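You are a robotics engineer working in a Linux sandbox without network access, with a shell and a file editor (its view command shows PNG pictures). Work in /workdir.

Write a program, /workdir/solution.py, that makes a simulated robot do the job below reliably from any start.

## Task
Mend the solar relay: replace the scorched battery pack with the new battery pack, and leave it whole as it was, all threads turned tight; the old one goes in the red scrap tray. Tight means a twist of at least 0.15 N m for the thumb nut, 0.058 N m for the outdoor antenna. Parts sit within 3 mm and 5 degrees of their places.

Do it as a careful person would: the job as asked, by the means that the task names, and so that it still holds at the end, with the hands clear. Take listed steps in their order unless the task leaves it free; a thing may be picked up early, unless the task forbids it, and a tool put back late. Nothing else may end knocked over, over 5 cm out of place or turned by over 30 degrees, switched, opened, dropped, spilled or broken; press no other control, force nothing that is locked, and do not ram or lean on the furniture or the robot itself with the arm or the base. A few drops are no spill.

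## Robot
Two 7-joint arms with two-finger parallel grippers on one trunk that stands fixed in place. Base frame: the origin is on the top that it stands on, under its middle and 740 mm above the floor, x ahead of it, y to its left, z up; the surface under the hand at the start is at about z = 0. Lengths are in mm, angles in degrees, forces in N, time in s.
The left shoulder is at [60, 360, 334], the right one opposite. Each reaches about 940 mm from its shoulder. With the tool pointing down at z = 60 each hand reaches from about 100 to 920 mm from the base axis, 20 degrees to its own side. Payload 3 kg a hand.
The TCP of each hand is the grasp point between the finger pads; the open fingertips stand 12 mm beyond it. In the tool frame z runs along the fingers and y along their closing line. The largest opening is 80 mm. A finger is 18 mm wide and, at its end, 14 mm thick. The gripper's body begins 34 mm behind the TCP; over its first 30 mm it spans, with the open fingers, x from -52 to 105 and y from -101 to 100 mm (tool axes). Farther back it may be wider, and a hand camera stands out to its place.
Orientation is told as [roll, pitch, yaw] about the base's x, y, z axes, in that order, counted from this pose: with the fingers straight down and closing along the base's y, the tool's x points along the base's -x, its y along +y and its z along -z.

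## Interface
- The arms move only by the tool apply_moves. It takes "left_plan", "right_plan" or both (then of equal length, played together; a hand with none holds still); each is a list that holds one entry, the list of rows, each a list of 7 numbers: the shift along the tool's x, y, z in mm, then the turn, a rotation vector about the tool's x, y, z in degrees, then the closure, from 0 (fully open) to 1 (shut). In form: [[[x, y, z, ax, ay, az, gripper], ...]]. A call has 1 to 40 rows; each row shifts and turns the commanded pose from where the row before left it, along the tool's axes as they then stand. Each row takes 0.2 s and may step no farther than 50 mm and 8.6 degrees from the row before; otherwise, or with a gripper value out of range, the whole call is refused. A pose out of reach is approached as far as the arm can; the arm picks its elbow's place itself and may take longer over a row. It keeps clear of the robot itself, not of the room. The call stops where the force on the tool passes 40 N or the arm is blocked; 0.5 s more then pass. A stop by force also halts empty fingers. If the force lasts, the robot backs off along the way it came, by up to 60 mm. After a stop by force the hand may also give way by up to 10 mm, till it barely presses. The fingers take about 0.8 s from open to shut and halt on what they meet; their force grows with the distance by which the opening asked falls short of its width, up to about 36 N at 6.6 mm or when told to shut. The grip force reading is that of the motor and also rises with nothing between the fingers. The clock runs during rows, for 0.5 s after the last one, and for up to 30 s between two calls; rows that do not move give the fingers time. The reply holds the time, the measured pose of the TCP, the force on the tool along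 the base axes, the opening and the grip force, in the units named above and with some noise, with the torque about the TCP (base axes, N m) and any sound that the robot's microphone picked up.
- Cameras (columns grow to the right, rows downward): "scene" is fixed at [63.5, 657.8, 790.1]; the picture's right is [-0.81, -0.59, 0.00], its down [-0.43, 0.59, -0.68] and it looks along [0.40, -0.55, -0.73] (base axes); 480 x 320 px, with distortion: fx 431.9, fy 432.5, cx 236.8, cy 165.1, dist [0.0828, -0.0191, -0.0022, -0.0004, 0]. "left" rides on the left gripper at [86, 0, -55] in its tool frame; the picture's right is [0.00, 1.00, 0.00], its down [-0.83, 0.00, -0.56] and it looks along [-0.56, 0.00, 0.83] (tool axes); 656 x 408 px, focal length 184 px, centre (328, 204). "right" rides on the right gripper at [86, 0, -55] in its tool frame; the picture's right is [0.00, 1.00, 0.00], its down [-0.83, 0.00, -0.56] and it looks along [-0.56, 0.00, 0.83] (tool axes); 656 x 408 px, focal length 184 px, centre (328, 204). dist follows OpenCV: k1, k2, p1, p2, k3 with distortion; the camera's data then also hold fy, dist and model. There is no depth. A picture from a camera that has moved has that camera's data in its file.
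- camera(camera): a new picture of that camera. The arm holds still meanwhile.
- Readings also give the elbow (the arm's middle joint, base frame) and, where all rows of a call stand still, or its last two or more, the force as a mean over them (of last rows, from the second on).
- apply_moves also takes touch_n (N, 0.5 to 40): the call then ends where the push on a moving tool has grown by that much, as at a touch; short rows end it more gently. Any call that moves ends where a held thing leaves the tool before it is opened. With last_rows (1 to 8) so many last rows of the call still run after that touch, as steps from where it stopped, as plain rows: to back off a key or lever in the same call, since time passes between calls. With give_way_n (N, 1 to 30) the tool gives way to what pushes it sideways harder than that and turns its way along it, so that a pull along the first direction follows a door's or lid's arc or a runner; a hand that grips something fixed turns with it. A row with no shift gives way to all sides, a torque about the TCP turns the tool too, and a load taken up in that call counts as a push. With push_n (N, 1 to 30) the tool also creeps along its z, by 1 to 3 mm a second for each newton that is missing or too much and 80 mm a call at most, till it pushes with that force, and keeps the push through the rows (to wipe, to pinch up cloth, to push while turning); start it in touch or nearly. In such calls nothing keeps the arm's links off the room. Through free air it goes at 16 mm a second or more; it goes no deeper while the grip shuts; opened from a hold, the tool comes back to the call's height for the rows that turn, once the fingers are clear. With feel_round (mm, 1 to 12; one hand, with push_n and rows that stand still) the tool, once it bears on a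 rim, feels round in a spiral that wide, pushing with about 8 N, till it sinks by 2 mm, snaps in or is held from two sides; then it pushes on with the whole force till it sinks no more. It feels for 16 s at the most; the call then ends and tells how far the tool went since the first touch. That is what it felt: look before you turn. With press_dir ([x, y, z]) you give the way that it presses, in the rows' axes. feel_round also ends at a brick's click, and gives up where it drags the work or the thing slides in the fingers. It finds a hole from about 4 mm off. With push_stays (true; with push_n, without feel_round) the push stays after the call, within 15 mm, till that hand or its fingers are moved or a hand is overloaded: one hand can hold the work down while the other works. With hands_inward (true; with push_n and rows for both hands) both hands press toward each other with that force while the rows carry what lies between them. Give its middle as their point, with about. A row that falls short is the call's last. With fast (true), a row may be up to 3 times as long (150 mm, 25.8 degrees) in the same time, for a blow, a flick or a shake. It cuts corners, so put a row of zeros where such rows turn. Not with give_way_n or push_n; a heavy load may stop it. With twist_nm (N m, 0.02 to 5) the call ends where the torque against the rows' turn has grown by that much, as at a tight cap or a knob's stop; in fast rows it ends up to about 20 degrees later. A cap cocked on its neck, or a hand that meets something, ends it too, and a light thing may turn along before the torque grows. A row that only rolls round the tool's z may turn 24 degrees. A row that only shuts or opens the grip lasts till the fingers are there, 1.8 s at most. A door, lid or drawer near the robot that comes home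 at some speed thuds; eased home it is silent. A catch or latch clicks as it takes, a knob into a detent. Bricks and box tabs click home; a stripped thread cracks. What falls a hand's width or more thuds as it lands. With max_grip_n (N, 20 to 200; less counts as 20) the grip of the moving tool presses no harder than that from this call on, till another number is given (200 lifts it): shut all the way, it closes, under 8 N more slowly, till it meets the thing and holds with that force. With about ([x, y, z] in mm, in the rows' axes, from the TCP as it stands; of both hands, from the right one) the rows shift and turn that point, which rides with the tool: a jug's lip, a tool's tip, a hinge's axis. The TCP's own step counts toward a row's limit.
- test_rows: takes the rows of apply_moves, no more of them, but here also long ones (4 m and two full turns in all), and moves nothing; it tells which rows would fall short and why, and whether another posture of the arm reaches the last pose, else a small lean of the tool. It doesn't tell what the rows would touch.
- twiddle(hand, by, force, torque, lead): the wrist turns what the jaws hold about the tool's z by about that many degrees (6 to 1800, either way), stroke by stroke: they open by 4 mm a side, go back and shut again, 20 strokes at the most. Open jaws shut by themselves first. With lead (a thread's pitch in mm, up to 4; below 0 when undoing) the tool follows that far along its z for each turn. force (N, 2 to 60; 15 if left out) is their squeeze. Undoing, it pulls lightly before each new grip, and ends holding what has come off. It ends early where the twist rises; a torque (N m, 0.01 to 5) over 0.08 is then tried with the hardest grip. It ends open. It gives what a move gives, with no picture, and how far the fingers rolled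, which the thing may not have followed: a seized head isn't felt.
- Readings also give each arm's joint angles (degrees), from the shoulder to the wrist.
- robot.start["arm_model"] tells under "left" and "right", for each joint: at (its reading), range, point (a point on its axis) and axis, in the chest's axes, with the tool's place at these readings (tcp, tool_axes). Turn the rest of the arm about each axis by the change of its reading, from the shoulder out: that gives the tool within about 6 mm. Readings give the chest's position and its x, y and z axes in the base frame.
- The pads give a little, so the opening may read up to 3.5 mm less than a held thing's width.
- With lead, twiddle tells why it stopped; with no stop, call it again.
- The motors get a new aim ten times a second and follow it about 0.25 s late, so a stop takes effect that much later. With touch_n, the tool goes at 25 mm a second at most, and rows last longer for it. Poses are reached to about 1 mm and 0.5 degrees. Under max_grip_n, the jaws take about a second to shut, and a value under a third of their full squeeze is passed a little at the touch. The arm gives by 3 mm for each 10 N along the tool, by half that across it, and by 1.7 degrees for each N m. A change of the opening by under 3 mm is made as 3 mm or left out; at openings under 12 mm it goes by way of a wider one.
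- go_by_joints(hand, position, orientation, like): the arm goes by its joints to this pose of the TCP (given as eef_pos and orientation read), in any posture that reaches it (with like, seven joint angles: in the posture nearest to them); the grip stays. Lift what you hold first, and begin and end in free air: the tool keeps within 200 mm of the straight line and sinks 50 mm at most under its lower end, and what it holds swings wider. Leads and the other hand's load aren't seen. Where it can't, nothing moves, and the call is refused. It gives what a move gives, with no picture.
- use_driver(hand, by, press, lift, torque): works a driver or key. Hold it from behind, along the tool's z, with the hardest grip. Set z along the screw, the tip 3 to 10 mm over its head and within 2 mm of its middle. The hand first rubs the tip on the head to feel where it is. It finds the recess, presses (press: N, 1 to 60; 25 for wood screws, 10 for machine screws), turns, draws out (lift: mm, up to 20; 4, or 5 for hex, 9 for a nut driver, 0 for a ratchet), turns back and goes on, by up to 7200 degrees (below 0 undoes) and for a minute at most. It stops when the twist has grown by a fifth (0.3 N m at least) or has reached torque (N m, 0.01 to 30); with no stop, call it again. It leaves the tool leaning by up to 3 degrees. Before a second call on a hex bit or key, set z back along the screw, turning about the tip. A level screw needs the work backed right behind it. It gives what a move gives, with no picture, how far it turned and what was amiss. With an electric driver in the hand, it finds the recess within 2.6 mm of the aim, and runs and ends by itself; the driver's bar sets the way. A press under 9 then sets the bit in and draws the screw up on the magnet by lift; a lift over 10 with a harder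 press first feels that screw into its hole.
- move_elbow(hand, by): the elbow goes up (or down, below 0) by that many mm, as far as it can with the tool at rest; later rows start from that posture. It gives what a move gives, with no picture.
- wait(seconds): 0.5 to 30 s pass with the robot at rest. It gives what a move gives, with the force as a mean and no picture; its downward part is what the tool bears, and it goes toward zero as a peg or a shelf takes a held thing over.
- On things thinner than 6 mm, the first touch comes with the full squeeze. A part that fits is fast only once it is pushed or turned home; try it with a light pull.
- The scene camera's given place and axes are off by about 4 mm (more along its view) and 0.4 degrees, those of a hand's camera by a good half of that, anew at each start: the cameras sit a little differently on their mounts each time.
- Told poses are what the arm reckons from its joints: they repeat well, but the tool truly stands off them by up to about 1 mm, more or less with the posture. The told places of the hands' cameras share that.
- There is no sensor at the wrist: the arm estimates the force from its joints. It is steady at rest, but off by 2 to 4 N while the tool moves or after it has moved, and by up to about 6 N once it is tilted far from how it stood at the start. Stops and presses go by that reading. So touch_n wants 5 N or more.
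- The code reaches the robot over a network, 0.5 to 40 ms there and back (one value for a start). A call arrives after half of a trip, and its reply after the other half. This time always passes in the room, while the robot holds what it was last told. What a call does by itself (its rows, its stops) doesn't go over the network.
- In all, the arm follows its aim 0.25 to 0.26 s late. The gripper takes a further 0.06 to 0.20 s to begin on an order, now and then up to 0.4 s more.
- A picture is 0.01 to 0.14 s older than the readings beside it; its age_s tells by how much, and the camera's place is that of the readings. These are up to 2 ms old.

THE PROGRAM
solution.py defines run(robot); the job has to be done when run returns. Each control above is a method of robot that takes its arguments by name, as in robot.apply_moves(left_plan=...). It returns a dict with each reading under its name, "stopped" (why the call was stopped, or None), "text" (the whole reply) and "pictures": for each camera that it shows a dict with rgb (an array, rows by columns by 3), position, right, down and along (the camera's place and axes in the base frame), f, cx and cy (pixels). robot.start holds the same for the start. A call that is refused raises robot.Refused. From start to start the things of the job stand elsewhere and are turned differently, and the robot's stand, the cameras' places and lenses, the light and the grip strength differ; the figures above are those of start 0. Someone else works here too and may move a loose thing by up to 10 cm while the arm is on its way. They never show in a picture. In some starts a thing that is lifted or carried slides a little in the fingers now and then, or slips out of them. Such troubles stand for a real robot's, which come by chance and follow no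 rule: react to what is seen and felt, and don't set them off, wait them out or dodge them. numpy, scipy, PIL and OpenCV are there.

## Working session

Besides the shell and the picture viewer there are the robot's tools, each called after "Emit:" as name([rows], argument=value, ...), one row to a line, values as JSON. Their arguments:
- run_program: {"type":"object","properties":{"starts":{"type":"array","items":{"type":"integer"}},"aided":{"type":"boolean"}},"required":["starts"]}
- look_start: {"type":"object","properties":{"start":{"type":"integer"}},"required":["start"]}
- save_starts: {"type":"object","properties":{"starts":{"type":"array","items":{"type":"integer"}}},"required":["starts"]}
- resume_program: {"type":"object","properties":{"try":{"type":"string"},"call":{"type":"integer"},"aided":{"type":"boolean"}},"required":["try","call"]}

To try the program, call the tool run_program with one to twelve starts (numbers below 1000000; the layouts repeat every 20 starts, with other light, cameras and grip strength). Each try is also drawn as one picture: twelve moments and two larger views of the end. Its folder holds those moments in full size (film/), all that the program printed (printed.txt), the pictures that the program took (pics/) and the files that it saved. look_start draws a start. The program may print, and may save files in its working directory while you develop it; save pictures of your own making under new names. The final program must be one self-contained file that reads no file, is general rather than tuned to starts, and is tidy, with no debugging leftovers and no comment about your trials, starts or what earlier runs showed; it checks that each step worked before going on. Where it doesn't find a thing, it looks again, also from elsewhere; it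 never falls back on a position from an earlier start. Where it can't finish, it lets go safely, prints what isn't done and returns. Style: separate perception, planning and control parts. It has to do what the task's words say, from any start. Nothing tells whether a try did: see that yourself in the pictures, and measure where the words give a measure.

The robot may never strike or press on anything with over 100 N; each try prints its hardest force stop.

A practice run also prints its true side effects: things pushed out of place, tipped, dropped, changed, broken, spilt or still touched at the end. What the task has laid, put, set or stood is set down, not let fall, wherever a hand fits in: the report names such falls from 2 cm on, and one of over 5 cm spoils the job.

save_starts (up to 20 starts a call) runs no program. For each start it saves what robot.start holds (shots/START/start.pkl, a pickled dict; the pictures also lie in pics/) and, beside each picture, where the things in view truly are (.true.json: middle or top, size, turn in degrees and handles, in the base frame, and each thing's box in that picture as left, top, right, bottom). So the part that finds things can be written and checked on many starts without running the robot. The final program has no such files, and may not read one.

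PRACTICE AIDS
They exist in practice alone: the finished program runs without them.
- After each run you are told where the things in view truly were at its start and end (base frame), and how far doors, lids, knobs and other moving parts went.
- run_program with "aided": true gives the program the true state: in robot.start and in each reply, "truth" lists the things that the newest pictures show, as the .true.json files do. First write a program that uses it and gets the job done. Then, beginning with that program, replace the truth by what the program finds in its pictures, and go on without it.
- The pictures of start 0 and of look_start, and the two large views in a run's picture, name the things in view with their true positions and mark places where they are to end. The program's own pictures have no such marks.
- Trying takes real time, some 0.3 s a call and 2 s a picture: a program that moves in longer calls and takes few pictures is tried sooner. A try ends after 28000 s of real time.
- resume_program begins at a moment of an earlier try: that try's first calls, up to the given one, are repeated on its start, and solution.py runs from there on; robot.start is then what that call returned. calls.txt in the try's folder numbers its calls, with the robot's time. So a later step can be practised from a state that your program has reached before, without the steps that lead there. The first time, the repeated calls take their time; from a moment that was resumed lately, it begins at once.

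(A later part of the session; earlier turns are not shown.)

```bash
cd /workdir && ls && wc -l src/*.py solution.py && cat build.sh && cat dev/wrap.py
```

```text
__pycache__
build.sh
dev
pics
runs
shots
solution.py
src
start0
    37 src/00_head.py
   157 src/10_geometry.py
    38 src/15_models.py
    69 src/17_parts.py
   252 src/20_vision.py
   130 src/22_search.py
    69 src/24_table.py
   190 src/26_scene.py
   329 src/30_planning.py
   144 src/40_control.py
   413 src/50_job.py
  1911 solution.py
  3739 total
#!/bin/sh
# ./build.sh dev | final
cd /workdir
if [ "$1" = final ]; then cat src/*.py | grep -v '# DEV$' > solution.py; else cat src/*.py dev/wrap.py > solution.py; fi
python3 -m py_compile solution.py && wc -l solution.py


# ---- development only ----
import pickle as _pk, time as _tm
_LOG = open('log.txt', 'w')
def log(*a):
    print(*[np.round(x, 1).tolist() if isinstance(x, np.ndarray) else round(float(x), 2) if isinstance(x, (float, np.floating)) else x for x in a], file=_LOG); _LOG.flush()
_NAMES = {'relay': 'relay base', 'cover': 'solar cover', 'tray': 'red scrap tray', 'new pack': 'new batt', 'old pack': 'scorched', 'board': 'board', 'sleeve': 'sleeve', 'clamp': 'clamp', 'thumb nut': 'thumb nut', 'antenna': 'antenna'}
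_HALF = {'relay': 38, 'cover': 37.5, 'tray': 12, 'new pack': 10, 'old pack': 10, 'board': 6, 'sleeve': 7, 'clamp': 7.5, 'thumb nut': 8, 'antenna': 48}
def report(tag, name, fit, thing):
    c = fit.pose @ (0, 0, _HALF[name]); out = []
    ts = [t for t in PROXY.truth or [] if _NAMES[name] in t['name'] and 'centre' in t]
    if ts:
        t = min(ts, key=lambda t: np.linalg.norm(c - t['centre']))
        out = ['ERR', c - t['centre'], round(wrap(fit.pose.yaw - t['yaw'], thing.model.period), 1) if thing.model.period else '-', 'tilt', t['tilt']]
    log('  ', tag, name, 'q', fit.quality, 'e', fit.edges, 'n', fit.count, 'moved', fit.pose.t - thing.pose.t, round(fit.move.yaw, 1), 'tilt', round(fit.pose.tilt, 1), *out)
def snapshot(job, view):
    s = job.scene
    PROXY.pics[-1].update(mount=(view.mount.error.R, view.mount.error.t), base=(s.base.pose.R, s.base.pose.t), tray=(s.tray.pose.R, s.tray.pose.t), leaflet=s.leaflet and (s.leaflet.pose.R, s.leaflet.pose.t), parts=[(p.where, p.pose.R, p.pose.t) for p in s.parts])
    _pk.dump(PROXY.pics, open('pics.pkl', 'wb'))
class _Proxy:
    def __init__(s, r):
        s.r = r; s.start = r.start; s.Refused = r.Refused; s.n = 0; s.last = r.start; s.truth = r.start.get('truth', []); s.pics = []
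    def __getattr__(s, name):
        f = getattr(s.r, name)
        def call(**k):
            try: rep = f(**k); s.n += 1
            except s.Refused as e: log('REFUSED', name, str(e)[:300]); raise
            if 'truth' in rep: s.truth = rep['truth']
            if name == 'camera':
                h = k['camera']; p = rep['pictures'][h]
                s.pics.append(dict(n=s.n, side=h, position=list(p['position']), truth=rep.get('truth'), pos=s.last.get(h+'_eef_pos'), ori=s.last.get(h+'_orientation'), w=s.last.get(h+'_grip_width')))
                log(f'#{s.n} pic {len(s.pics) - 1}')
            elif name == 'test_rows':
                log(f'#{s.n} test', '' if 'fall short' not in rep['text'] else rep['text'][:400])
            else:
                s.last = rep
                h = k.get('hand') or ('left' if 'left_plan' in k else 'right' if 'right_plan' in k else getattr(s, 'h', 'right')); s.h = h
                ex = [x[:200].replace("the force on the tool changed by as much as was asked; the commanded pose now lies on the row's line, as far along as the tool got", 'TOUCH') for x in rep['text'].split('\n') if not x.startswith(('clock', 'left_', 'right_', 'chest', 'left joints', 'right joints'))]
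                log(f'#{s.n}', name[:2], h[0], rep['clock'], *rep[h+'_eef_pos'], '|', *rep[h+'_orientation'], 'F', *rep.get(h+'_mean force', rep[h+'_contact_force']), 'T', rep[h+'_wrist_torque'][2], 'w', rep[h+'_grip_width'], 'J', round(rep[h+'_joint angles'][2]), round(rep[h+'_joint angles'][6]), *[f'{a[:5]}={b}' for a, b in k.items() if 'plan' not in a and a != 'hand'], *ex)
            return rep
        return call
import io as _io, base64 as _b64, zlib as _zl
RESUME = None
class _Pk(_pk.Pickler):
    def persistent_id(s, o):
        if isinstance(o, _Proxy): return 'PROXY'
        if isinstance(o, Model):
            return next((k for k, v in globals().items() if v is o), None)
        if isinstance(o, type) and globals().get(o.__name__) is o: return o.__name__
class _Un(_pk.Unpickler):
    def persistent_load(s, k): return globals()[k]
_bring, _step = Job.bring, [0]
def _brought(job, part, goal, *a):
    if a: log('== make room', part.name); return _bring(job, part, goal, *a)
    _step[0] += 1
    if RESUME and _step[0] < RESUME[0]: return
    f = _io.BytesIO()
    for a in job.arms: a.reply = {k: v for k, v in a.reply.items() if k not in ('pictures', 'arm_model', 'truth')}
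    _Pk(f).dump(job.__dict__)
    _pk.dump((_step[0], PROXY.n, _b64.b64encode(_zl.compress(f.getvalue()))), open(f'step{_step[0]}.pkl', 'wb'))
    log('=====', _step[0], part.name, goal, 'call', PROXY.n, 't', round(PROXY.last['clock']))
    _bring(job, part, goal)
Job.bring = _brought
_run = run
def run(robot):
    global PROXY
    PROXY = _Proxy(robot)
    if RESUME:
        PROXY.n = RESUME[1]
        def init(job, robot):
            _init(job, PROXY_DUMMY()); job.__dict__.update(_Un(_io.BytesIO(_zl.decompress(_b64.b64decode(RESUME[2])))).load())
            fresh = relay_parts()
            for p, q in zip(job.scene.parts, fresh): p.__dict__.update({k: v for k, v in q.__dict__.items() if k not in ('pose', 'where') and (k not in p.__dict__ or k in ('height', 'opening', 'width', 'yaws', 'turns', 'torque', 'ways', 'holds'))})
        _init = Job.__init__
        class PROXY_DUMMY:
            start = {f'{h}_{k}': v for h in ('left', 'right') for k, v in dict(eef_pos=[500, 0, 300], orientation=[0, 0, 0], grip_width=80, **{'joint angles': [0] * 7}).items()}
            Refused = robot.Refused
        Job.__init__ = init; Job.survey = Job.choose_arms = lambda job: None
    try:
        _run(PROXY)
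    except Exception:
        import traceback; log(traceback.format_exc()); raise
```

```bash
cd /workdir && cat src/00_head.py src/10_geometry.py src/15_models.py src/17_parts.py
```

```text
"""Mend the solar relay: open it, swap the battery pack and close it again.

The program has five parts:
  geometry    rigid poses and solid models of the things on the table
  perception  finds those models in the pictures of the hand cameras
  planning    chooses arms, grips, carrying heights and places to lay parts
  control     turns goals into rows for one arm
  job         the steps of the repair, each checked before the next
Lengths are in mm, angles in degrees, forces in N.
"""
import contextlib
import functools
import itertools
import math

import cv2
import numpy as np
from scipy.spatial import ConvexHull
from scipy.spatial.transform import Rotation


class Trouble(Exception):
    """A step has failed in a way that trying again will not mend."""


class Retry(Exception):
    """Something is not as it was thought to be; the move has to be planned anew."""


class Blocked(Exception):
    """The arm was stopped on a way that should have been free."""


class Lost(Exception):
    """The hand no longer holds what it should."""


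# =============================================================================
# Geometry
# =============================================================================

def turn(vector):
    """Rotation matrix of a rotation vector in degrees."""
    return Rotation.from_rotvec(np.asarray(vector, float), degrees=True).as_matrix()


def wrap(angle, period=360.0):
    return (angle + period / 2) % period - period / 2


def unit(v):
    return v / np.maximum(np.linalg.norm(v, axis=-1, keepdims=True), 1e-9)


class Pose:
    """A rigid transform; `a @ b` chains poses or moves points."""

    def __init__(self, R=None, t=(0, 0, 0)):
        self.R = np.eye(3) if R is None else R
        self.t = np.array(t, float)

    @staticmethod
    def flat(x, y, z=0.0, yaw=0.0):
        return Pose(turn([0, 0, yaw]), (x, y, z))

    def __matmul__(self, other):
        if isinstance(other, Pose):
            return Pose(self.R @ other.R, self.R @ other.t + self.t)
        return np.asarray(other, float) @ self.R.T + self.t

    def inverse(self):
        return Pose(self.R.T, -self.R.T @ self.t)

    def shifted(self, x=0.0, y=0.0, z=0.0):
        return Pose(self.R, self.t + (x, y, z))

    @property
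    def yaw(self):
        return math.degrees(math.atan2(self.R[1, 0], self.R[0, 0]))

    @property
    def tilt(self):
        return math.degrees(math.acos(np.clip(self.R[2, 2], -1, 1)))


(WOOD, GREY, DARK, BLUE, NAVY, RED, ORANGE, BROWN, YELLOW, ANY, HAND) = range(11)


def ring(radius, z, x=0.0, y=0.0, n=20):
    a = np.arange(n) * 2 * np.pi / n
    return np.c_[x + radius * np.cos(a), y + radius * np.sin(a), np.full(n, float(z))]


def rect(lx, ly, z, x=0.0, y=0.0, cut=0.0):
    """A level rectangle, anticlockwise, with its corners cut off by `cut`."""
    a, b = lx / 2, ly / 2
    half = [(a, cut - b), (a, b - cut), (a - cut, b), (cut - a, b)] if cut else [(a, -b), (a, b)]
    return np.array([(x + s * p, y + s * q, z) for s in (1, -1) for p, q in half], float)


def along_edge(a, b, spacing):
    n = max(1, round(float(np.linalg.norm(b - a)) / spacing))
    return a + np.outer((np.arange(n) + 0.5) / n, b - a)


class Solid:
    """A convex body lofted through level outlines. Marks are patches on its top."""

    def __init__(self, colour, *outlines, marks=(), traced=True):
        self.colour, self.outlines, self.marks, self.traced = colour, outlines, marks, traced
        self.corners = np.vstack(outlines)
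        self.centre = self.corners.mean(0)
        self.radius = np.linalg.norm(self.corners - self.centre, axis=1).max()
        n = len(outlines[0])
        self.faces = [outlines[0][::-1], outlines[-1]]
        for low, high in zip(outlines, outlines[1:]):
            self.faces += [np.array([low[i], low[(i + 1) % n], high[(i + 1) % n], high[i]]) for i in range(n)]
        self.normals = unit(np.array([np.cross(f[2] - f[0], f[1] - f[-1]) * -1 for f in self.faces]))
        self.offsets = np.array([f[0] @ m for f, m in zip(self.faces, self.normals)])

    def edges(self):
        """Each edge as its two ends and the normals of the faces that meet there."""
        n, levels, normals = len(self.outlines[0]), len(self.outlines), self.normals
        for k, outline in enumerate(self.outlines):
            for i in range(n):
                below = normals[0] if k == 0 else normals[2 + (k - 1) * n + i]
                above = normals[1] if k == levels - 1 else normals[2 + k * n + i]
                yield outline[i], outline[(i + 1) % n], below, above
                if k < levels - 1:
                    yield outline[i], self.outlines[k + 1][i], above, normals[2 + k * n + (i - 1) % n]
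        for _, outline in self.marks:
            for a, b in zip(outline, np.roll(outline, -1, 0)):
                yield a, b, normals[1], -normals[1]

    def colour_at(self, points, on_top):
        colours = np.full(len(points), self.colour)
        for colour, outline in self.marks:
            sides = np.roll(outline, -1, 0) - outline
            gap = points[:, None, :2] - outline[:, :2]
            inside = (sides[:, 0] * gap[..., 1] - sides[:, 1] * gap[..., 0] >= 0).all(1)
            colours[inside & on_top] = colour
        return colours

    def hit(self, origin, rays):
        """Where rays enter the body: distance (inf for a miss) and face."""
        slope = rays @ self.normals.T
        slope[np.abs(slope) < 1e-9] = 1e-9
        reach = (self.offsets - self.normals @ origin) / slope
        entering = np.where(slope < 0, reach, -np.inf)
        near, far = entering.max(1), np.where(slope > 0, reach, np.inf).min(1)
        return np.where((near < far) & (near > 0), near, np.inf), entering.argmax(1)


class Model:
    """Solids that form one rigid part. Its origin is the middle of its underside."""

    def __init__(self, solids, spacing=4.0, period=360.0):
        self.solids, self.period = solids, period
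        self.colour = solids[0].colour
        self.corners = np.vstack([s.corners for s in solids])
        self.centre = (self.corners.min(0) + self.corners.max(0)) / 2
        self.radius = np.linalg.norm(self.corners - self.centre, axis=1).max()
        self.height = self.corners[:, 2].max()
        rows = [(p, unit(b - a), n1, n2) for s in solids if s.traced for a, b, n1, n2 in s.edges()
                for p in along_edge(a, b, spacing)]
        self.points, self.tangents, self.left, self.right = np.array(rows).reshape(-1, 4, 3).transpose(1, 0, 2)


class Thing:
    """A model at a pose in the base frame."""

    def __init__(self, name, model, pose):
        self.name, self.model, self.pose = name, model, pose

    def at(self, pose):
        return Thing(self.name, self.model, pose)

    @property
    def centre(self):
        return self.pose @ self.model.centre


def box(colour, lx, ly, z0, z1, x=0.0, y=0.0, cut=0.0, bevel=0.0, **options):
    outlines = [rect(lx, ly, z0, x, y, cut), rect(lx, ly, z1 - bevel, x, y, cut)]
    if bevel:
        outlines.append(rect(lx - 2 * bevel, ly - 2 * bevel, z1, x, y, cut))
    return Solid(colour, *outlines, **options)


def rod(colour, profile, x=0.0, y=0.0, n=20, **options):
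    """A round body from (radius, height) pairs."""
    return Solid(colour, *[ring(r, z, x, y, n) for r, z in profile], **options)


STUDS = ((44, 0), (-44, 0))
POST = (-70, 26)
STUD_TOP = 76
PITCH = 1.0
ALL_ROUND = tuple(range(0, 360, 15))

BASE = Model(
    [box(GREY, 184.3, 100, 5, 10, cut=3, bevel=0.7, marks=[(ANY, rect(72, 41.6, 10))])]
    + [box(DARK, 164.3, 3.4, 10, 13.35, y=side * 42.3) for side in (1, -1)]
    + [box(DARK, 3.4, 80, 10, 13.35, x=side * 84.4) for side in (1, -1)]
    + [rod(ANY, [(3, 10), (3, STUD_TOP)], x, y, 8, traced=False) for x, y in STUDS]
    + [rod(ANY, [(4, 10), (4, STUD_TOP)], *POST, 8, traced=False)], 6)
COVER = Model(
    [box(GREY, 180.3, 96, 0, 57, cut=2, bevel=0.4,
         marks=[(NAVY, rect(125.1, 17.6, 57, 10.1, side * 35.1)) for side in (1, -1)]
         + [(DARK, ring(3.6, 57, x, y, 10)) for x, y in STUDS] + [(DARK, ring(4.15, 57, *POST, 10))]),
     box(GREY, 14, 44, 57, 75, traced=False)], 6)
NUT = Model([rod(BLUE, [(12.9, 4.8), (12.9, 15.45), (12.35, 16)], marks=[(DARK, ring(3.3, 16, n=10))]),
             rod(BLUE, [(7.2, 0), (7.2, 4.8)])], 3, period=0)
ANTENNA = Model([rod(DARK, [(5.4, 24.2), (4.93, 92.8), (2.9, 96)], n=12),
                 rod(DARK, [(7.3, 0), (7.3, 24.2)], n=12)], 3, period=0)
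SLEEVE = Model([rod(GREY, [(8, 0), (8, 14)], marks=[(ANY, ring(3.6, 14, n=10))])], 2.5, period=0)
CLAMP = Model([box(ORANGE, 107.4, 20, 0, 4, cut=1.5, marks=[(ANY, ring(3.4, 4, x, y, 10)) for x, y in STUDS]),
               box(ORANGE, 39.1, 13, 4, 15, bevel=0.4)], 3, period=180)
BOARD = Model([box(RED, 111.5, 43.9, 0, 1.6, cut=1.5, marks=[(ANY, ring(3.7, 1.6, x, y, 10)) for x, y in STUDS]),
               box(RED, 30.5, 23.9, 1.6, 12.25, marks=[(GREY, rect(30.3, 23.7, 12.25))])], 4, period=180)
NEW_PACK = Model([box(BLUE, 67.9, 37.8, 0, 20, cut=1.5, bevel=1.7,
                      marks=[(GREY, rect(39.3, 20, 20, -7)), (YELLOW, rect(7.7, 16.6, 20, 22.6))])], 3)
OLD_PACK = Model([box(BROWN, 67.6, 37.3, 0, 20, cut=1.5, bevel=1.9)], 3, period=180)
TRAY_FLOOR = 4
TRAY = Model([box(RED, 139.3, 99.5, 0, TRAY_FLOOR, cut=3)]
             + [box(RED, 135, 3.3, TRAY_FLOOR, 23.6, y=side * 48.1) for side in (1, -1)]
             + [box(RED, 3.3, 95, TRAY_FLOOR, 23.6, x=side * 68) for side in (1, -1)], 6, period=180)
LEAFLET = Model([Solid(GREY, rect(420, 170, 0, y=-11), rect(420, 2, 265, y=39))], 14)
FIXTURES = [Thing("robot", Model([rod(ANY, [(radius, 0), (radius, 900)], traced=False)]), Pose.flat(x, y))
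            for x, y, radius in ((0, 0, 55), (60, 360, 100), (60, -360, 100))]


DOWN = np.diag([-1.0, 1.0, -1.0])
LYING, OVER = (0, 90, 0), (0, 180, 0)


class Grip:
    """The tool's pose in a part's frame, with the jaws' opening on the way there and their reading on the part.

    proper: the part can be fitted with it. cost: how much less it is liked than the usual grip.
    """

    def __init__(self, pose, opening, width, proper=False, cost=0.0):
        self.pose, self.opening, self.width, self.proper, self.cost = pose, opening, width, proper, cost


class Part(Thing):
    """A part of the relay.

    slot: its place in the relay. height, opening, width, yaws: of its usual grip from above.
    ways: the turns, other than upright, in which it can lie; those that are soonest set right come first.
    holds: where else it can be pinched, as a point, the yaw of the closing line and the width.
    turns, torque: of its thread, if it has one.
    where: "relay" (fitted), "studs" (loose in its slot), "table" (upright), "astray", "tray", "hand" or None.
    """

    def __init__(self, name, model, slot, height, opening, width, yaws=ALL_ROUND, ways=(), holds=(),
                 turns=0, torque=0.0):
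        super().__init__(name, model, Pose())
        self.slot, self.where = Pose.flat(*slot), "relay"
        self.height, self.opening, self.width, self.yaws = height, opening, width, yaws
        self.ways, self.holds = [turn(way) for way in ((0, 0, 0), *ways)], holds
        self.turns, self.torque = turns, torque

    def upright_grips(self, proper=True):
        shifts = (0, 20, -20) if self.model in (OLD_PACK, NEW_PACK) else (0,)
        return [Grip(Pose.flat(shift, 0, self.height, yaw) @ Pose(DOWN), opening, self.width, proper and not shift,
                     5 * abs(shift) + 8 * (self.opening - opening))
                for yaw in (self.yaws if self.model.period else [0]) for shift in shifts
                for opening in (self.opening, self.width + 6)]

    def leaning_grips(self):
        """Grips from all sides of each hold, the deep ones best."""
        for point, yaw, width in self.holds:
            for side in (0, 180) if self.model.period else (0,):
                for lean in range(0, 360, 6):
                    for back in (0, 4, 8, 12):
                        pose = Pose.flat(*point, yaw + side) @ Pose(DOWN @ turn([0, lean, 0])) @ Pose(t=(0, 0, -back))
                        yield Grip(pose, min(80, width + 11), width, cost=200 + 6 * back)


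def relay_parts():
    """The parts in the order in which they come off, and the new pack last."""
    pack = dict(yaws=(0, 180), holds=[((0, 0, 10), 0, 37.4), ((0, 0, 10), 90, 67.6)])
    return [
        Part("antenna", ANTENNA, (*POST, 67), 71, 22, 9.6, ways=[(0, 92, 0)], holds=[((0, 0, 68), 0, 9.6)],
             turns=3, torque=0.09),
        *[Part("thumb nut", NUT, (*stud, 67), 14.5, 32, 24.4, ways=[LYING, OVER], holds=[((0, 0, 10.4), 0, 24.4)],
               turns=6, torque=0.2) for stud in STUDS],
        Part("cover", COVER, (0, 0, 10), 71, 32, 13.9, (90, 270), holds=[((0, 0, 70), 90, 13.9)]),
        Part("board", BOARD, (0, 0, 48), 15.3, 42, 22.9, (0, 180), [OVER],
             [((x, 0, 3), 0, 43.5) for x in (0, 35, -35)] + [((0, 0, 8), 0, 22.9), ((0, 0, 8), 90, 30)]),
        *[Part("sleeve", SLEEVE, (*stud, 34), 14.5, 28, 15.1, (0, 180), [LYING], [((0, 0, 8), 0, 15.1)])
          for stud in STUDS],
        Part("clamp", CLAMP, (0, 0, 30), 17.3, 28, 13.0, (0, 180), [(105, 0, 0), (-105, 0, 0), OVER],
             [((x, 0, 3), 0, 19.6) for x in (0, 35, -35)] + [((0, 0, 10), 0, 13.0), ((0, 0, 12), 90, 38.8)]),
        Part("old pack", OLD_PACK, (0, 0, 10), 23.4, 54, 37.4, ways=[(90, 0, 0), LYING], **pack),
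        Part("new pack", NEW_PACK, (0, 0, 10), 23.4, 54, 37.4,
             ways=[(90, 0, 0), (-90, 0, 0), LYING, (0, -90, 0), OVER], **pack)]
```

```bash
cd /workdir && cat src/50_job.py
```

```text
# =============================================================================
# Job
# =============================================================================

LOOKOUTS = [[(400, -120, 340, -55), (400, 0, 340, 0), (400, 150, 340, 80), (330, 0, 340, 190)],
            [(460, 200, 330, 140), (300, 180, 330, 30), (330, -60, 330, -40), (480, -200, 330, 110)]]
SEARCH_PLACES = [(380, 0), (330, 280), (330, -280), (560, 250), (560, -250)]


class Job:
    def __init__(self, robot):
        self.arms = [Arm(robot, "left"), Arm(robot, "right")]
        self.arm = self.main = self.helper = None
        self.scene = Scene()
        self.load = self.grip = None

    # ----- getting about -----

    def go(self, goal, clearance=0.0, then=None):
        """Travel to a stance, or as far above it as the things below demand, if the arm can go on to `then`."""
        arm, heights = self.arm, height_map(self.scene.things(self.load))
        points = hand_points(round(max(arm.width, arm.opening)), 0)
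        floor = max(130, min(arm.stance[2], goal[2]))
        if self.load:
            points = np.vstack([points, self.grip.pose.inverse() @ self.load.model.corners,
                                self.grip.pose.inverse() @ footprint(self.load.model)])
            floor = 28 - (points @ tool_pose(goal).R[2]).min()
        goal = changed(goal, z=goal[2] + max(0, clearance - slack(heights, goal, points)))
        onward = [] if then is None else between(goal, then, 25)
        place = arm.reach.place_at(480, arm.reach.bearing(arm.stance))
        for target in (goal, upright(*place, 200, arm.reach.yaw_at(place, -45)), goal):
            arm.raise_elbow()
            ways = routes(arm.reach, arm.stance, target, heights, points, floor)
            way = next((way for way in ways if arm.can_follow(way + onward * (target is goal))), None)
            if way:
                arm.travel(way)
                if target is goal:
                    return
            log("   way refused" if not way else "   via neutral")  # DEV
        arm.reach.refused.append(goal if then is None else then)
        raise Retry()

    def use(self, arm):
        """Let this arm work and the other rest."""
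        if arm is not self.arm:
            self.go(self.arm.reach.rest)
            self.arm.raise_elbow()
            self.arm = arm
        if not arm.mount.known:
            self.calibrate()

    # ----- looking -----

    def look(self):
        if self.load:
            self.load.pose = self.arm.measured @ self.grip.pose.inverse()
        view = self.arm.look()
        snapshot(self, view)  # DEV
        return view

    def look_round(self, place, heights, wrists=(-165, -45, 75)):
        """Pictures of a place from several sides, as far as the arm can take them."""
        reach, views = self.arm.reach, []
        place = reach.nearest(place)
        wrists = sorted(wrists, reverse=bool(reach.wrist(self.arm.stance) > -45))
        for wrist, z in zip(wrists, itertools.cycle(heights)):
            with contextlib.suppress(Retry):
                self.go(upright(*place, z, reach.yaw_at(place, wrist)), 25)
                views.append(self.look())
        return views or [self.look()]

    def survey(self):
        left, self.arm = self.arms
        for arm in self.arms:
            arm.rise(360, 40)
        left.move(left.reach.rest)
        views = []
        for lookouts in LOOKOUTS:
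            for lookout in lookouts:
                self.arm.move(upright(*lookout))
                views.append(self.look())
            if self.scene.survey(views):
                return
        raise Trouble("relay, new pack, tray and leaflet were not all found")

    def calibrate(self):
        """Look at the relay from all sides to learn how the camera sits."""
        for _ in range(3):
            views = self.look_round(self.scene.base.centre, (300, 205), (-180, -90, 0, 90))
            if self.scene.calibrate(views):
                return
            self.arm.mount.error = Pose()
            self.scene.follow(self.scene.base, views, 200)
        raise Trouble("the relay does not look as it should")

    def find(self, thing, near):
        """Look for a thing from several sides, first round a place and then all over the table."""
        scene = self.scene
        for place in [near, *SEARCH_PLACES]:
            views = self.look_round(place, (210,))
            scene.review(views, thing)
            if thing not in scene.parts or thing.where == "relay":
                if scene.follow(thing, views, 260):
                    return
            elif scene.locate(thing, views, place, 260):
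                if scene.locate(thing, self.look_round(thing.centre, (thing.centre[2] + 90,)), thing.centre, 40):
                    return
                thing.where = None
        raise Trouble(f"the {thing.name} is not to be found")

    def see(self, thing, view):
        """Update a thing from a picture; if it has gone from its place, find it and plan anew."""
        before = thing.pose
        if not self.scene.follow(thing, [view]):
            self.find(thing, thing.centre)
            raise Retry()
        moved = before.inverse() @ thing.pose
        if np.linalg.norm(moved.t) > 12 or abs(moved.yaw) > 12:
            raise Retry()

    # ----- taking -----

    def pick(self, part, stance, grip):
        arm, in_slot = self.arm, part.where in ("relay", "studs")
        if in_slot and part.turns:
            stance = changed(stance, yaw=self.sweep(part, stance)[0])
        on_part = part.pose.inverse() @ tool_pose(stance)
        arm.opening = grip.opening
        self.go(backed(stance, 45), 15, stance)
        self.see(part, self.look())
        stance = stance_of(part.pose @ on_part, stance[3])
        ready = backed(stance, 45)
        arm.move(ready)
        before = part.pose
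        if arm.play(between(ready, stance, 5), touch_n=7) and np.linalg.norm(arm.measured.t - stance[:3]) > 2.5:
            log("   pick blocked", arm.measured.t - stance[:3])  # DEV
            arm.reach.refused.append(stance)
        elif part.where == "astray" or (self.scene.follow(part, [self.look()], 0)
                                        and np.linalg.norm(part.pose.t - before.t) < 2.5):
            arm.grip(0)
            if abs(arm.width - grip.width) < 2.5:
                return self.take_up(part, grip)
            log("   pick missed", arm.width)  # DEV
            arm.grip(grip.opening)
        arm.move(ready, 15)
        if part.where == "astray":
            self.find(part, part.centre)
        raise Retry()

    def take_up(self, part, grip):
        """Free a gripped part from where it is."""
        arm, where = self.arm, part.where
        if where in ("relay", "studs") and part.turns:
            self.unscrew(part, part.turns if where == "relay" else 0)
        self.load, self.grip, part.where = part, grip, "hand"
        if where in ("relay", "studs"):
            arm.rise(STUD_TOP + part.height + 12, 12)
        elif where == "astray":
            arm.rise(arm.stance[2] + 25, 8)

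    def sweep(self, part, stance):
        """The widest span of yaws through which the hand can turn at a stance."""
        reach, planner = self.arm.reach, self.planner(part, "table")
        spans = [[]]
        for yaw in sorted(reach.yaw_at(stance, np.linspace(reach.WRIST[0] + 3, reach.WRIST[1] - 3, 30))):
            if planner.stance(reach, tool_pose(changed(stance, yaw=yaw)), planner.round_relay, part.opening) is None:
                spans.append([])
            else:
                spans[-1].append(yaw)
        span = max(spans, key=len)
        if len(span) < 5:
            raise Trouble(f"there is no room to turn the {part.name}")
        return span[0], span[-1]

    def unscrew(self, part, turns):
        """Turn the gripped part off its thread, and see that the relay stays behind when it is raised."""
        arm, scene, where = self.arm, self.scene, part.where
        sweep = self.sweep(part, arm.stance)
        yaw = scene.base.pose.yaw
        arm.roll(-25, PITCH, 5)
        if scene.follow(scene.base, [self.look()], 0) and abs(wrap(scene.base.pose.yaw - yaw)) > 15:
            raise Trouble(f"the relay turns along with the {part.name}")
        for angle in [370 * turns + 130] + [360] * (2 + part.turns - turns):
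            arm.wind(-angle, sweep, part.opening)
            low = arm.stance
            arm.rise(low[2] + 6, 2)
            part.where = None
            flat = scene.relay_is_flat(self.look())
            part.where = where
            if flat:
                return
            arm.move(low, 2)
        raise Trouble(f"the {part.name} does not come off")

    # ----- putting -----

    def aim(self, part, host, place, yaw):
        """Look how the part is held and where its host is; returns the stance for the part's place on the host."""
        view = self.look()
        if abs(self.arm.width - self.grip.width) > 4:
            raise Lost()
        self.scene.follow_held(part, view)
        grip = self.grip
        self.grip = Grip(part.pose.inverse() @ view.hand.pose, grip.opening, grip.width, grip.proper)
        log("   in hand", self.grip.pose.inverse().t, stance_of(self.grip.pose, 0)[3:])  # DEV
        if host:
            self.see(host, view)
        return stance_of((host.pose @ place if host else place) @ self.grip.pose, yaw)

    def let_go(self, part, pose, where):
        part.pose, part.where, self.load = pose, where, None
        self.arm.grip(min(80, self.grip.width + 8))

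    def lay(self, part, where, stance, target):
        """Set the held part down on the table or in the tray."""
        arm, scene = self.arm, self.scene
        host = scene.tray if where == "tray" else None
        place = host.pose.inverse() @ target if host else target
        self.go(stance, 55 if host else 25, stance)
        top = arm.stance[2]
        for _ in range(2):
            stance = self.aim(part, host, place, stance[3])
            arm.move(changed(stance, z=top))
            touched = arm.feel_down([(stance[2] + 6, 5), (stance[2] - 10, 1.5)], 5)
            log("   touch", touched, arm.measured.t[2] - stance[2])  # DEV
            if touched and arm.measured.t[2] < stance[2] + 4.5:
                break
            arm.rise(top)
        else:
            arm.reach.refused.append(stance)
            scene.review(self.look_round(target.t, (210,)), part)
            raise Retry()
        pose = settled(part, tool_pose(stance) @ self.grip.pose.inverse(), TRAY_FLOOR if host else 0)
        self.let_go(part, pose, where if host or pose.tilt < 1 else "astray")
        arm.move(backed(arm.stance, 45), 20)
        self.see(part, self.look())

    def fit(self, part, stance, target):
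        """Put the held part into its slot in the relay."""
        arm, scene = self.arm, self.scene
        place = scene.base.pose.inverse() @ target
        over = STUD_TOP + 12 - part.slot.t[2]
        self.go(changed(stance, z=stance[2] + over), 0, stance)
        for aside in (0, 0, 1.5, -1.5, 3, -3):
            stance = self.aim(part, scene.base, place, stance[3])
            stance[:2] += aside * tool_pose(stance).R[:2, 0]
            arm.move(changed(stance, z=stance[2] + over - 6))
            seat = stance[2] + part.turns * PITCH
            entry = stance[2] + (10 if part.model is COVER else over - 12)
            legs = [(entry + 4, 5), (max(entry - 4, seat + 5), 2), (seat + 5, 5), (seat - 6, 1.5)]
            touched = arm.feel_down(legs, 5 if part.turns else 6)
            log("   touch", touched, arm.measured.t[2] - seat, arm.measured.t - stance[:3])  # DEV
            if touched and arm.measured.t[2] < seat + 2.2:
                break
            arm.rise(stance[2] + over, 8)
        else:
            self.grip.proper = False
            raise Retry()
        if part is scene.new_pack:
            self.snap_in()
        if part.turns:
            self.screw_on(part)
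        self.let_go(part, scene.base.pose @ part.slot, "relay")
        arm.rise(max(STUD_TOP, part.pose.t[2] + part.model.height) + 25, 12)
        self.check_seat(part)

    def snap_in(self):
        """Press the held pack till it is heard to snap home."""
        arm = self.arm
        for force in (22, 9):
            if "snap" not in arm.heard:
                arm.feel_down([(arm.stance[2] - 14, 1)], force)
        log("   snap", arm.heard)  # DEV
        arm.move(changed(arm.stance, z=arm.measured.t[2]), 2)

    def check_seat(self, part):
        scene = self.scene
        for views in (lambda: [self.look()], lambda: self.look_round(part.centre, (part.centre[2] + 110,))):
            views = views()
            if scene.follow(scene.base, views) and scene.is_seated(part, views):
                return
        log("NOT SEATED", part.name)  # DEV
        part.where = None
        self.find(part, part.centre)
        raise Retry()

    def centre_on(self, part, turns_left):
        """With open jaws, look where the relay has drifted and get over the part again. Returns the drift in yaw."""
        arm, scene = self.arm, self.scene
        yaw = scene.base.pose.yaw
        arm.grip(part.opening)
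        scene.follow(scene.base, [self.look()], 0)
        arm.move(upright(*scene.base.pose @ part.slot @ (0, 0, turns_left * PITCH + part.height), arm.stance[3]), 3)
        return abs(wrap(scene.base.pose.yaw - yaw))

    def screw_on(self, part):
        """Run the part down its thread by long strokes, and tighten it by feel."""
        arm, scene = self.arm, self.scene
        arm.turn_about((scene.base.pose @ part.slot).t, 80)
        self.let_go(part, scene.base.pose @ part.slot, None)
        left = 360 * (part.turns - 0.6) - 80
        while self.centre_on(part, 0.6 + left / 360) < 8 and left > 1:
            left = arm.wind(left, self.sweep(part, arm.stance), part.opening, twist_nm=0.24)
        arm.roll(arm.stance[3] - np.mean(self.sweep(part, arm.stance)))
        if not any(arm.twiddle(900, part.torque) for _ in range(2)):
            raise Trouble(f"the {part.name} does not get tight")
        arm.grip(0)
        arm.roll(8, step=2)

    # ----- the repair -----

    def planner(self, part, goal):
        return Planner(self.scene, part, goal, self.main.reach, self.helper.reach)

    def choose_arms(self):
        def drawback(arm):
            reach, scene = arm.reach, self.scene
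            relay, *others = [reach.distance(thing.centre) for thing in (scene.base, scene.new_pack, scene.tray)]
            return (max(0, 400 - relay, relay - 680) / 10 + abs(relay - 520) / 500
                    + sum(not reach.NEAR + 15 < distance < reach.FAR - 15 for distance in others))

        self.main, self.helper = sorted(self.arms, key=drawback)

    def make_room(self, part):
        """Move the nearest laid part that can be moved away from one that cannot be gripped."""
        near = [other for other in self.scene.parts if other is not part and other.where in ("table", "astray")]
        for other in sorted(near, key=lambda other: np.linalg.norm(other.centre - part.centre) - other.model.radius):
            if np.linalg.norm(other.centre - part.centre) < 170 and self.planner(other, "table").pick(self.arm.stance):
                return self.bring(other, "table", 6)
        raise Trouble(f"there is no way to grip the {part.name}")

    def advance(self, part, goal):
        """Take the part up or put it down. True once it has been put at its goal."""
        planner = self.planner(part, goal)
        if not self.load:
            choice = planner.pick(self.arm.stance)
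            if choice is None:
                self.make_room(part)
                return False
            reach, stance, grip = choice
            log("  plan pick", part.where, reach is self.main.reach, stance, grip.cost, grip.width)  # DEV
            self.use(self.main if reach is self.main.reach else self.helper)
            self.pick(part, stance, grip)
            return False
        reach = self.arm.reach
        wrist = -45 + 60 * reach.sign if goal == "relay" and part.turns else reach.wrist(self.arm.stance)
        choice = planner.put(reach, self.grip, wrist)
        if choice is None:
            raise Trouble(f"there is no place for the {part.name}")
        where, stance, target = choice
        log("  plan put", where, stance, target.tilt)  # DEV
        if where == "relay":
            self.fit(part, stance, target)
        else:
            self.lay(part, where, stance, target)
        return part.where == goal

    def bring(self, part, goal, moves=24):
        """Get a part to the relay, the tray or a free spot on the table."""
        for arm in self.arms:
            arm.reach.refused, arm.heard = [], ""
        mishap = None
        for _ in range(moves):
            try:
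                if mishap:
                    self.recover(part, mishap)
                    mishap = None
                if part.where == goal == "tray" or self.advance(part, goal):
                    return
            except Retry:
                log("RETRY", part.name)  # DEV
            except (Lost, Blocked) as exception:
                log(type(exception).__name__.upper(), part.name)  # DEV
                mishap = exception
        raise Trouble(f"the {part.name} could not be moved")

    def recover(self, part, mishap):
        """After a part has slipped out or the arm has run into something, see how things lie."""
        arm, near = self.arm, self.arm.stance[:3]
        if isinstance(mishap, Lost):
            if self.load:
                part.pose = arm.measured @ self.grip.pose.inverse()
            self.load = part.where = None
            arm.grip(part.opening)
        arm.rise(min(near[2] + 60, 260))
        if part.where is None:
            self.find(part, near)
        else:
            self.scene.review(self.look_round(near, (210,)), self.load)

    def mend(self):
        scene = self.scene
        self.survey()
        self.choose_arms()
        self.use(self.main)
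        in_the_way = scene.parts[:-2]
        for part in in_the_way:
            self.bring(part, "table")
        self.bring(scene.old_pack, "tray")
        for part in [scene.new_pack, *reversed(in_the_way)]:
            self.bring(part, "relay")
        self.arm.rise(300, 40)
        self.look()


def run(robot):
    job = Job(robot)
    try:
        job.mend()
        print("The relay is mended.")
    except Trouble as trouble:
        print(f"Not done: {trouble}.")
        log("TROUBLE", str(trouble))  # DEV
```

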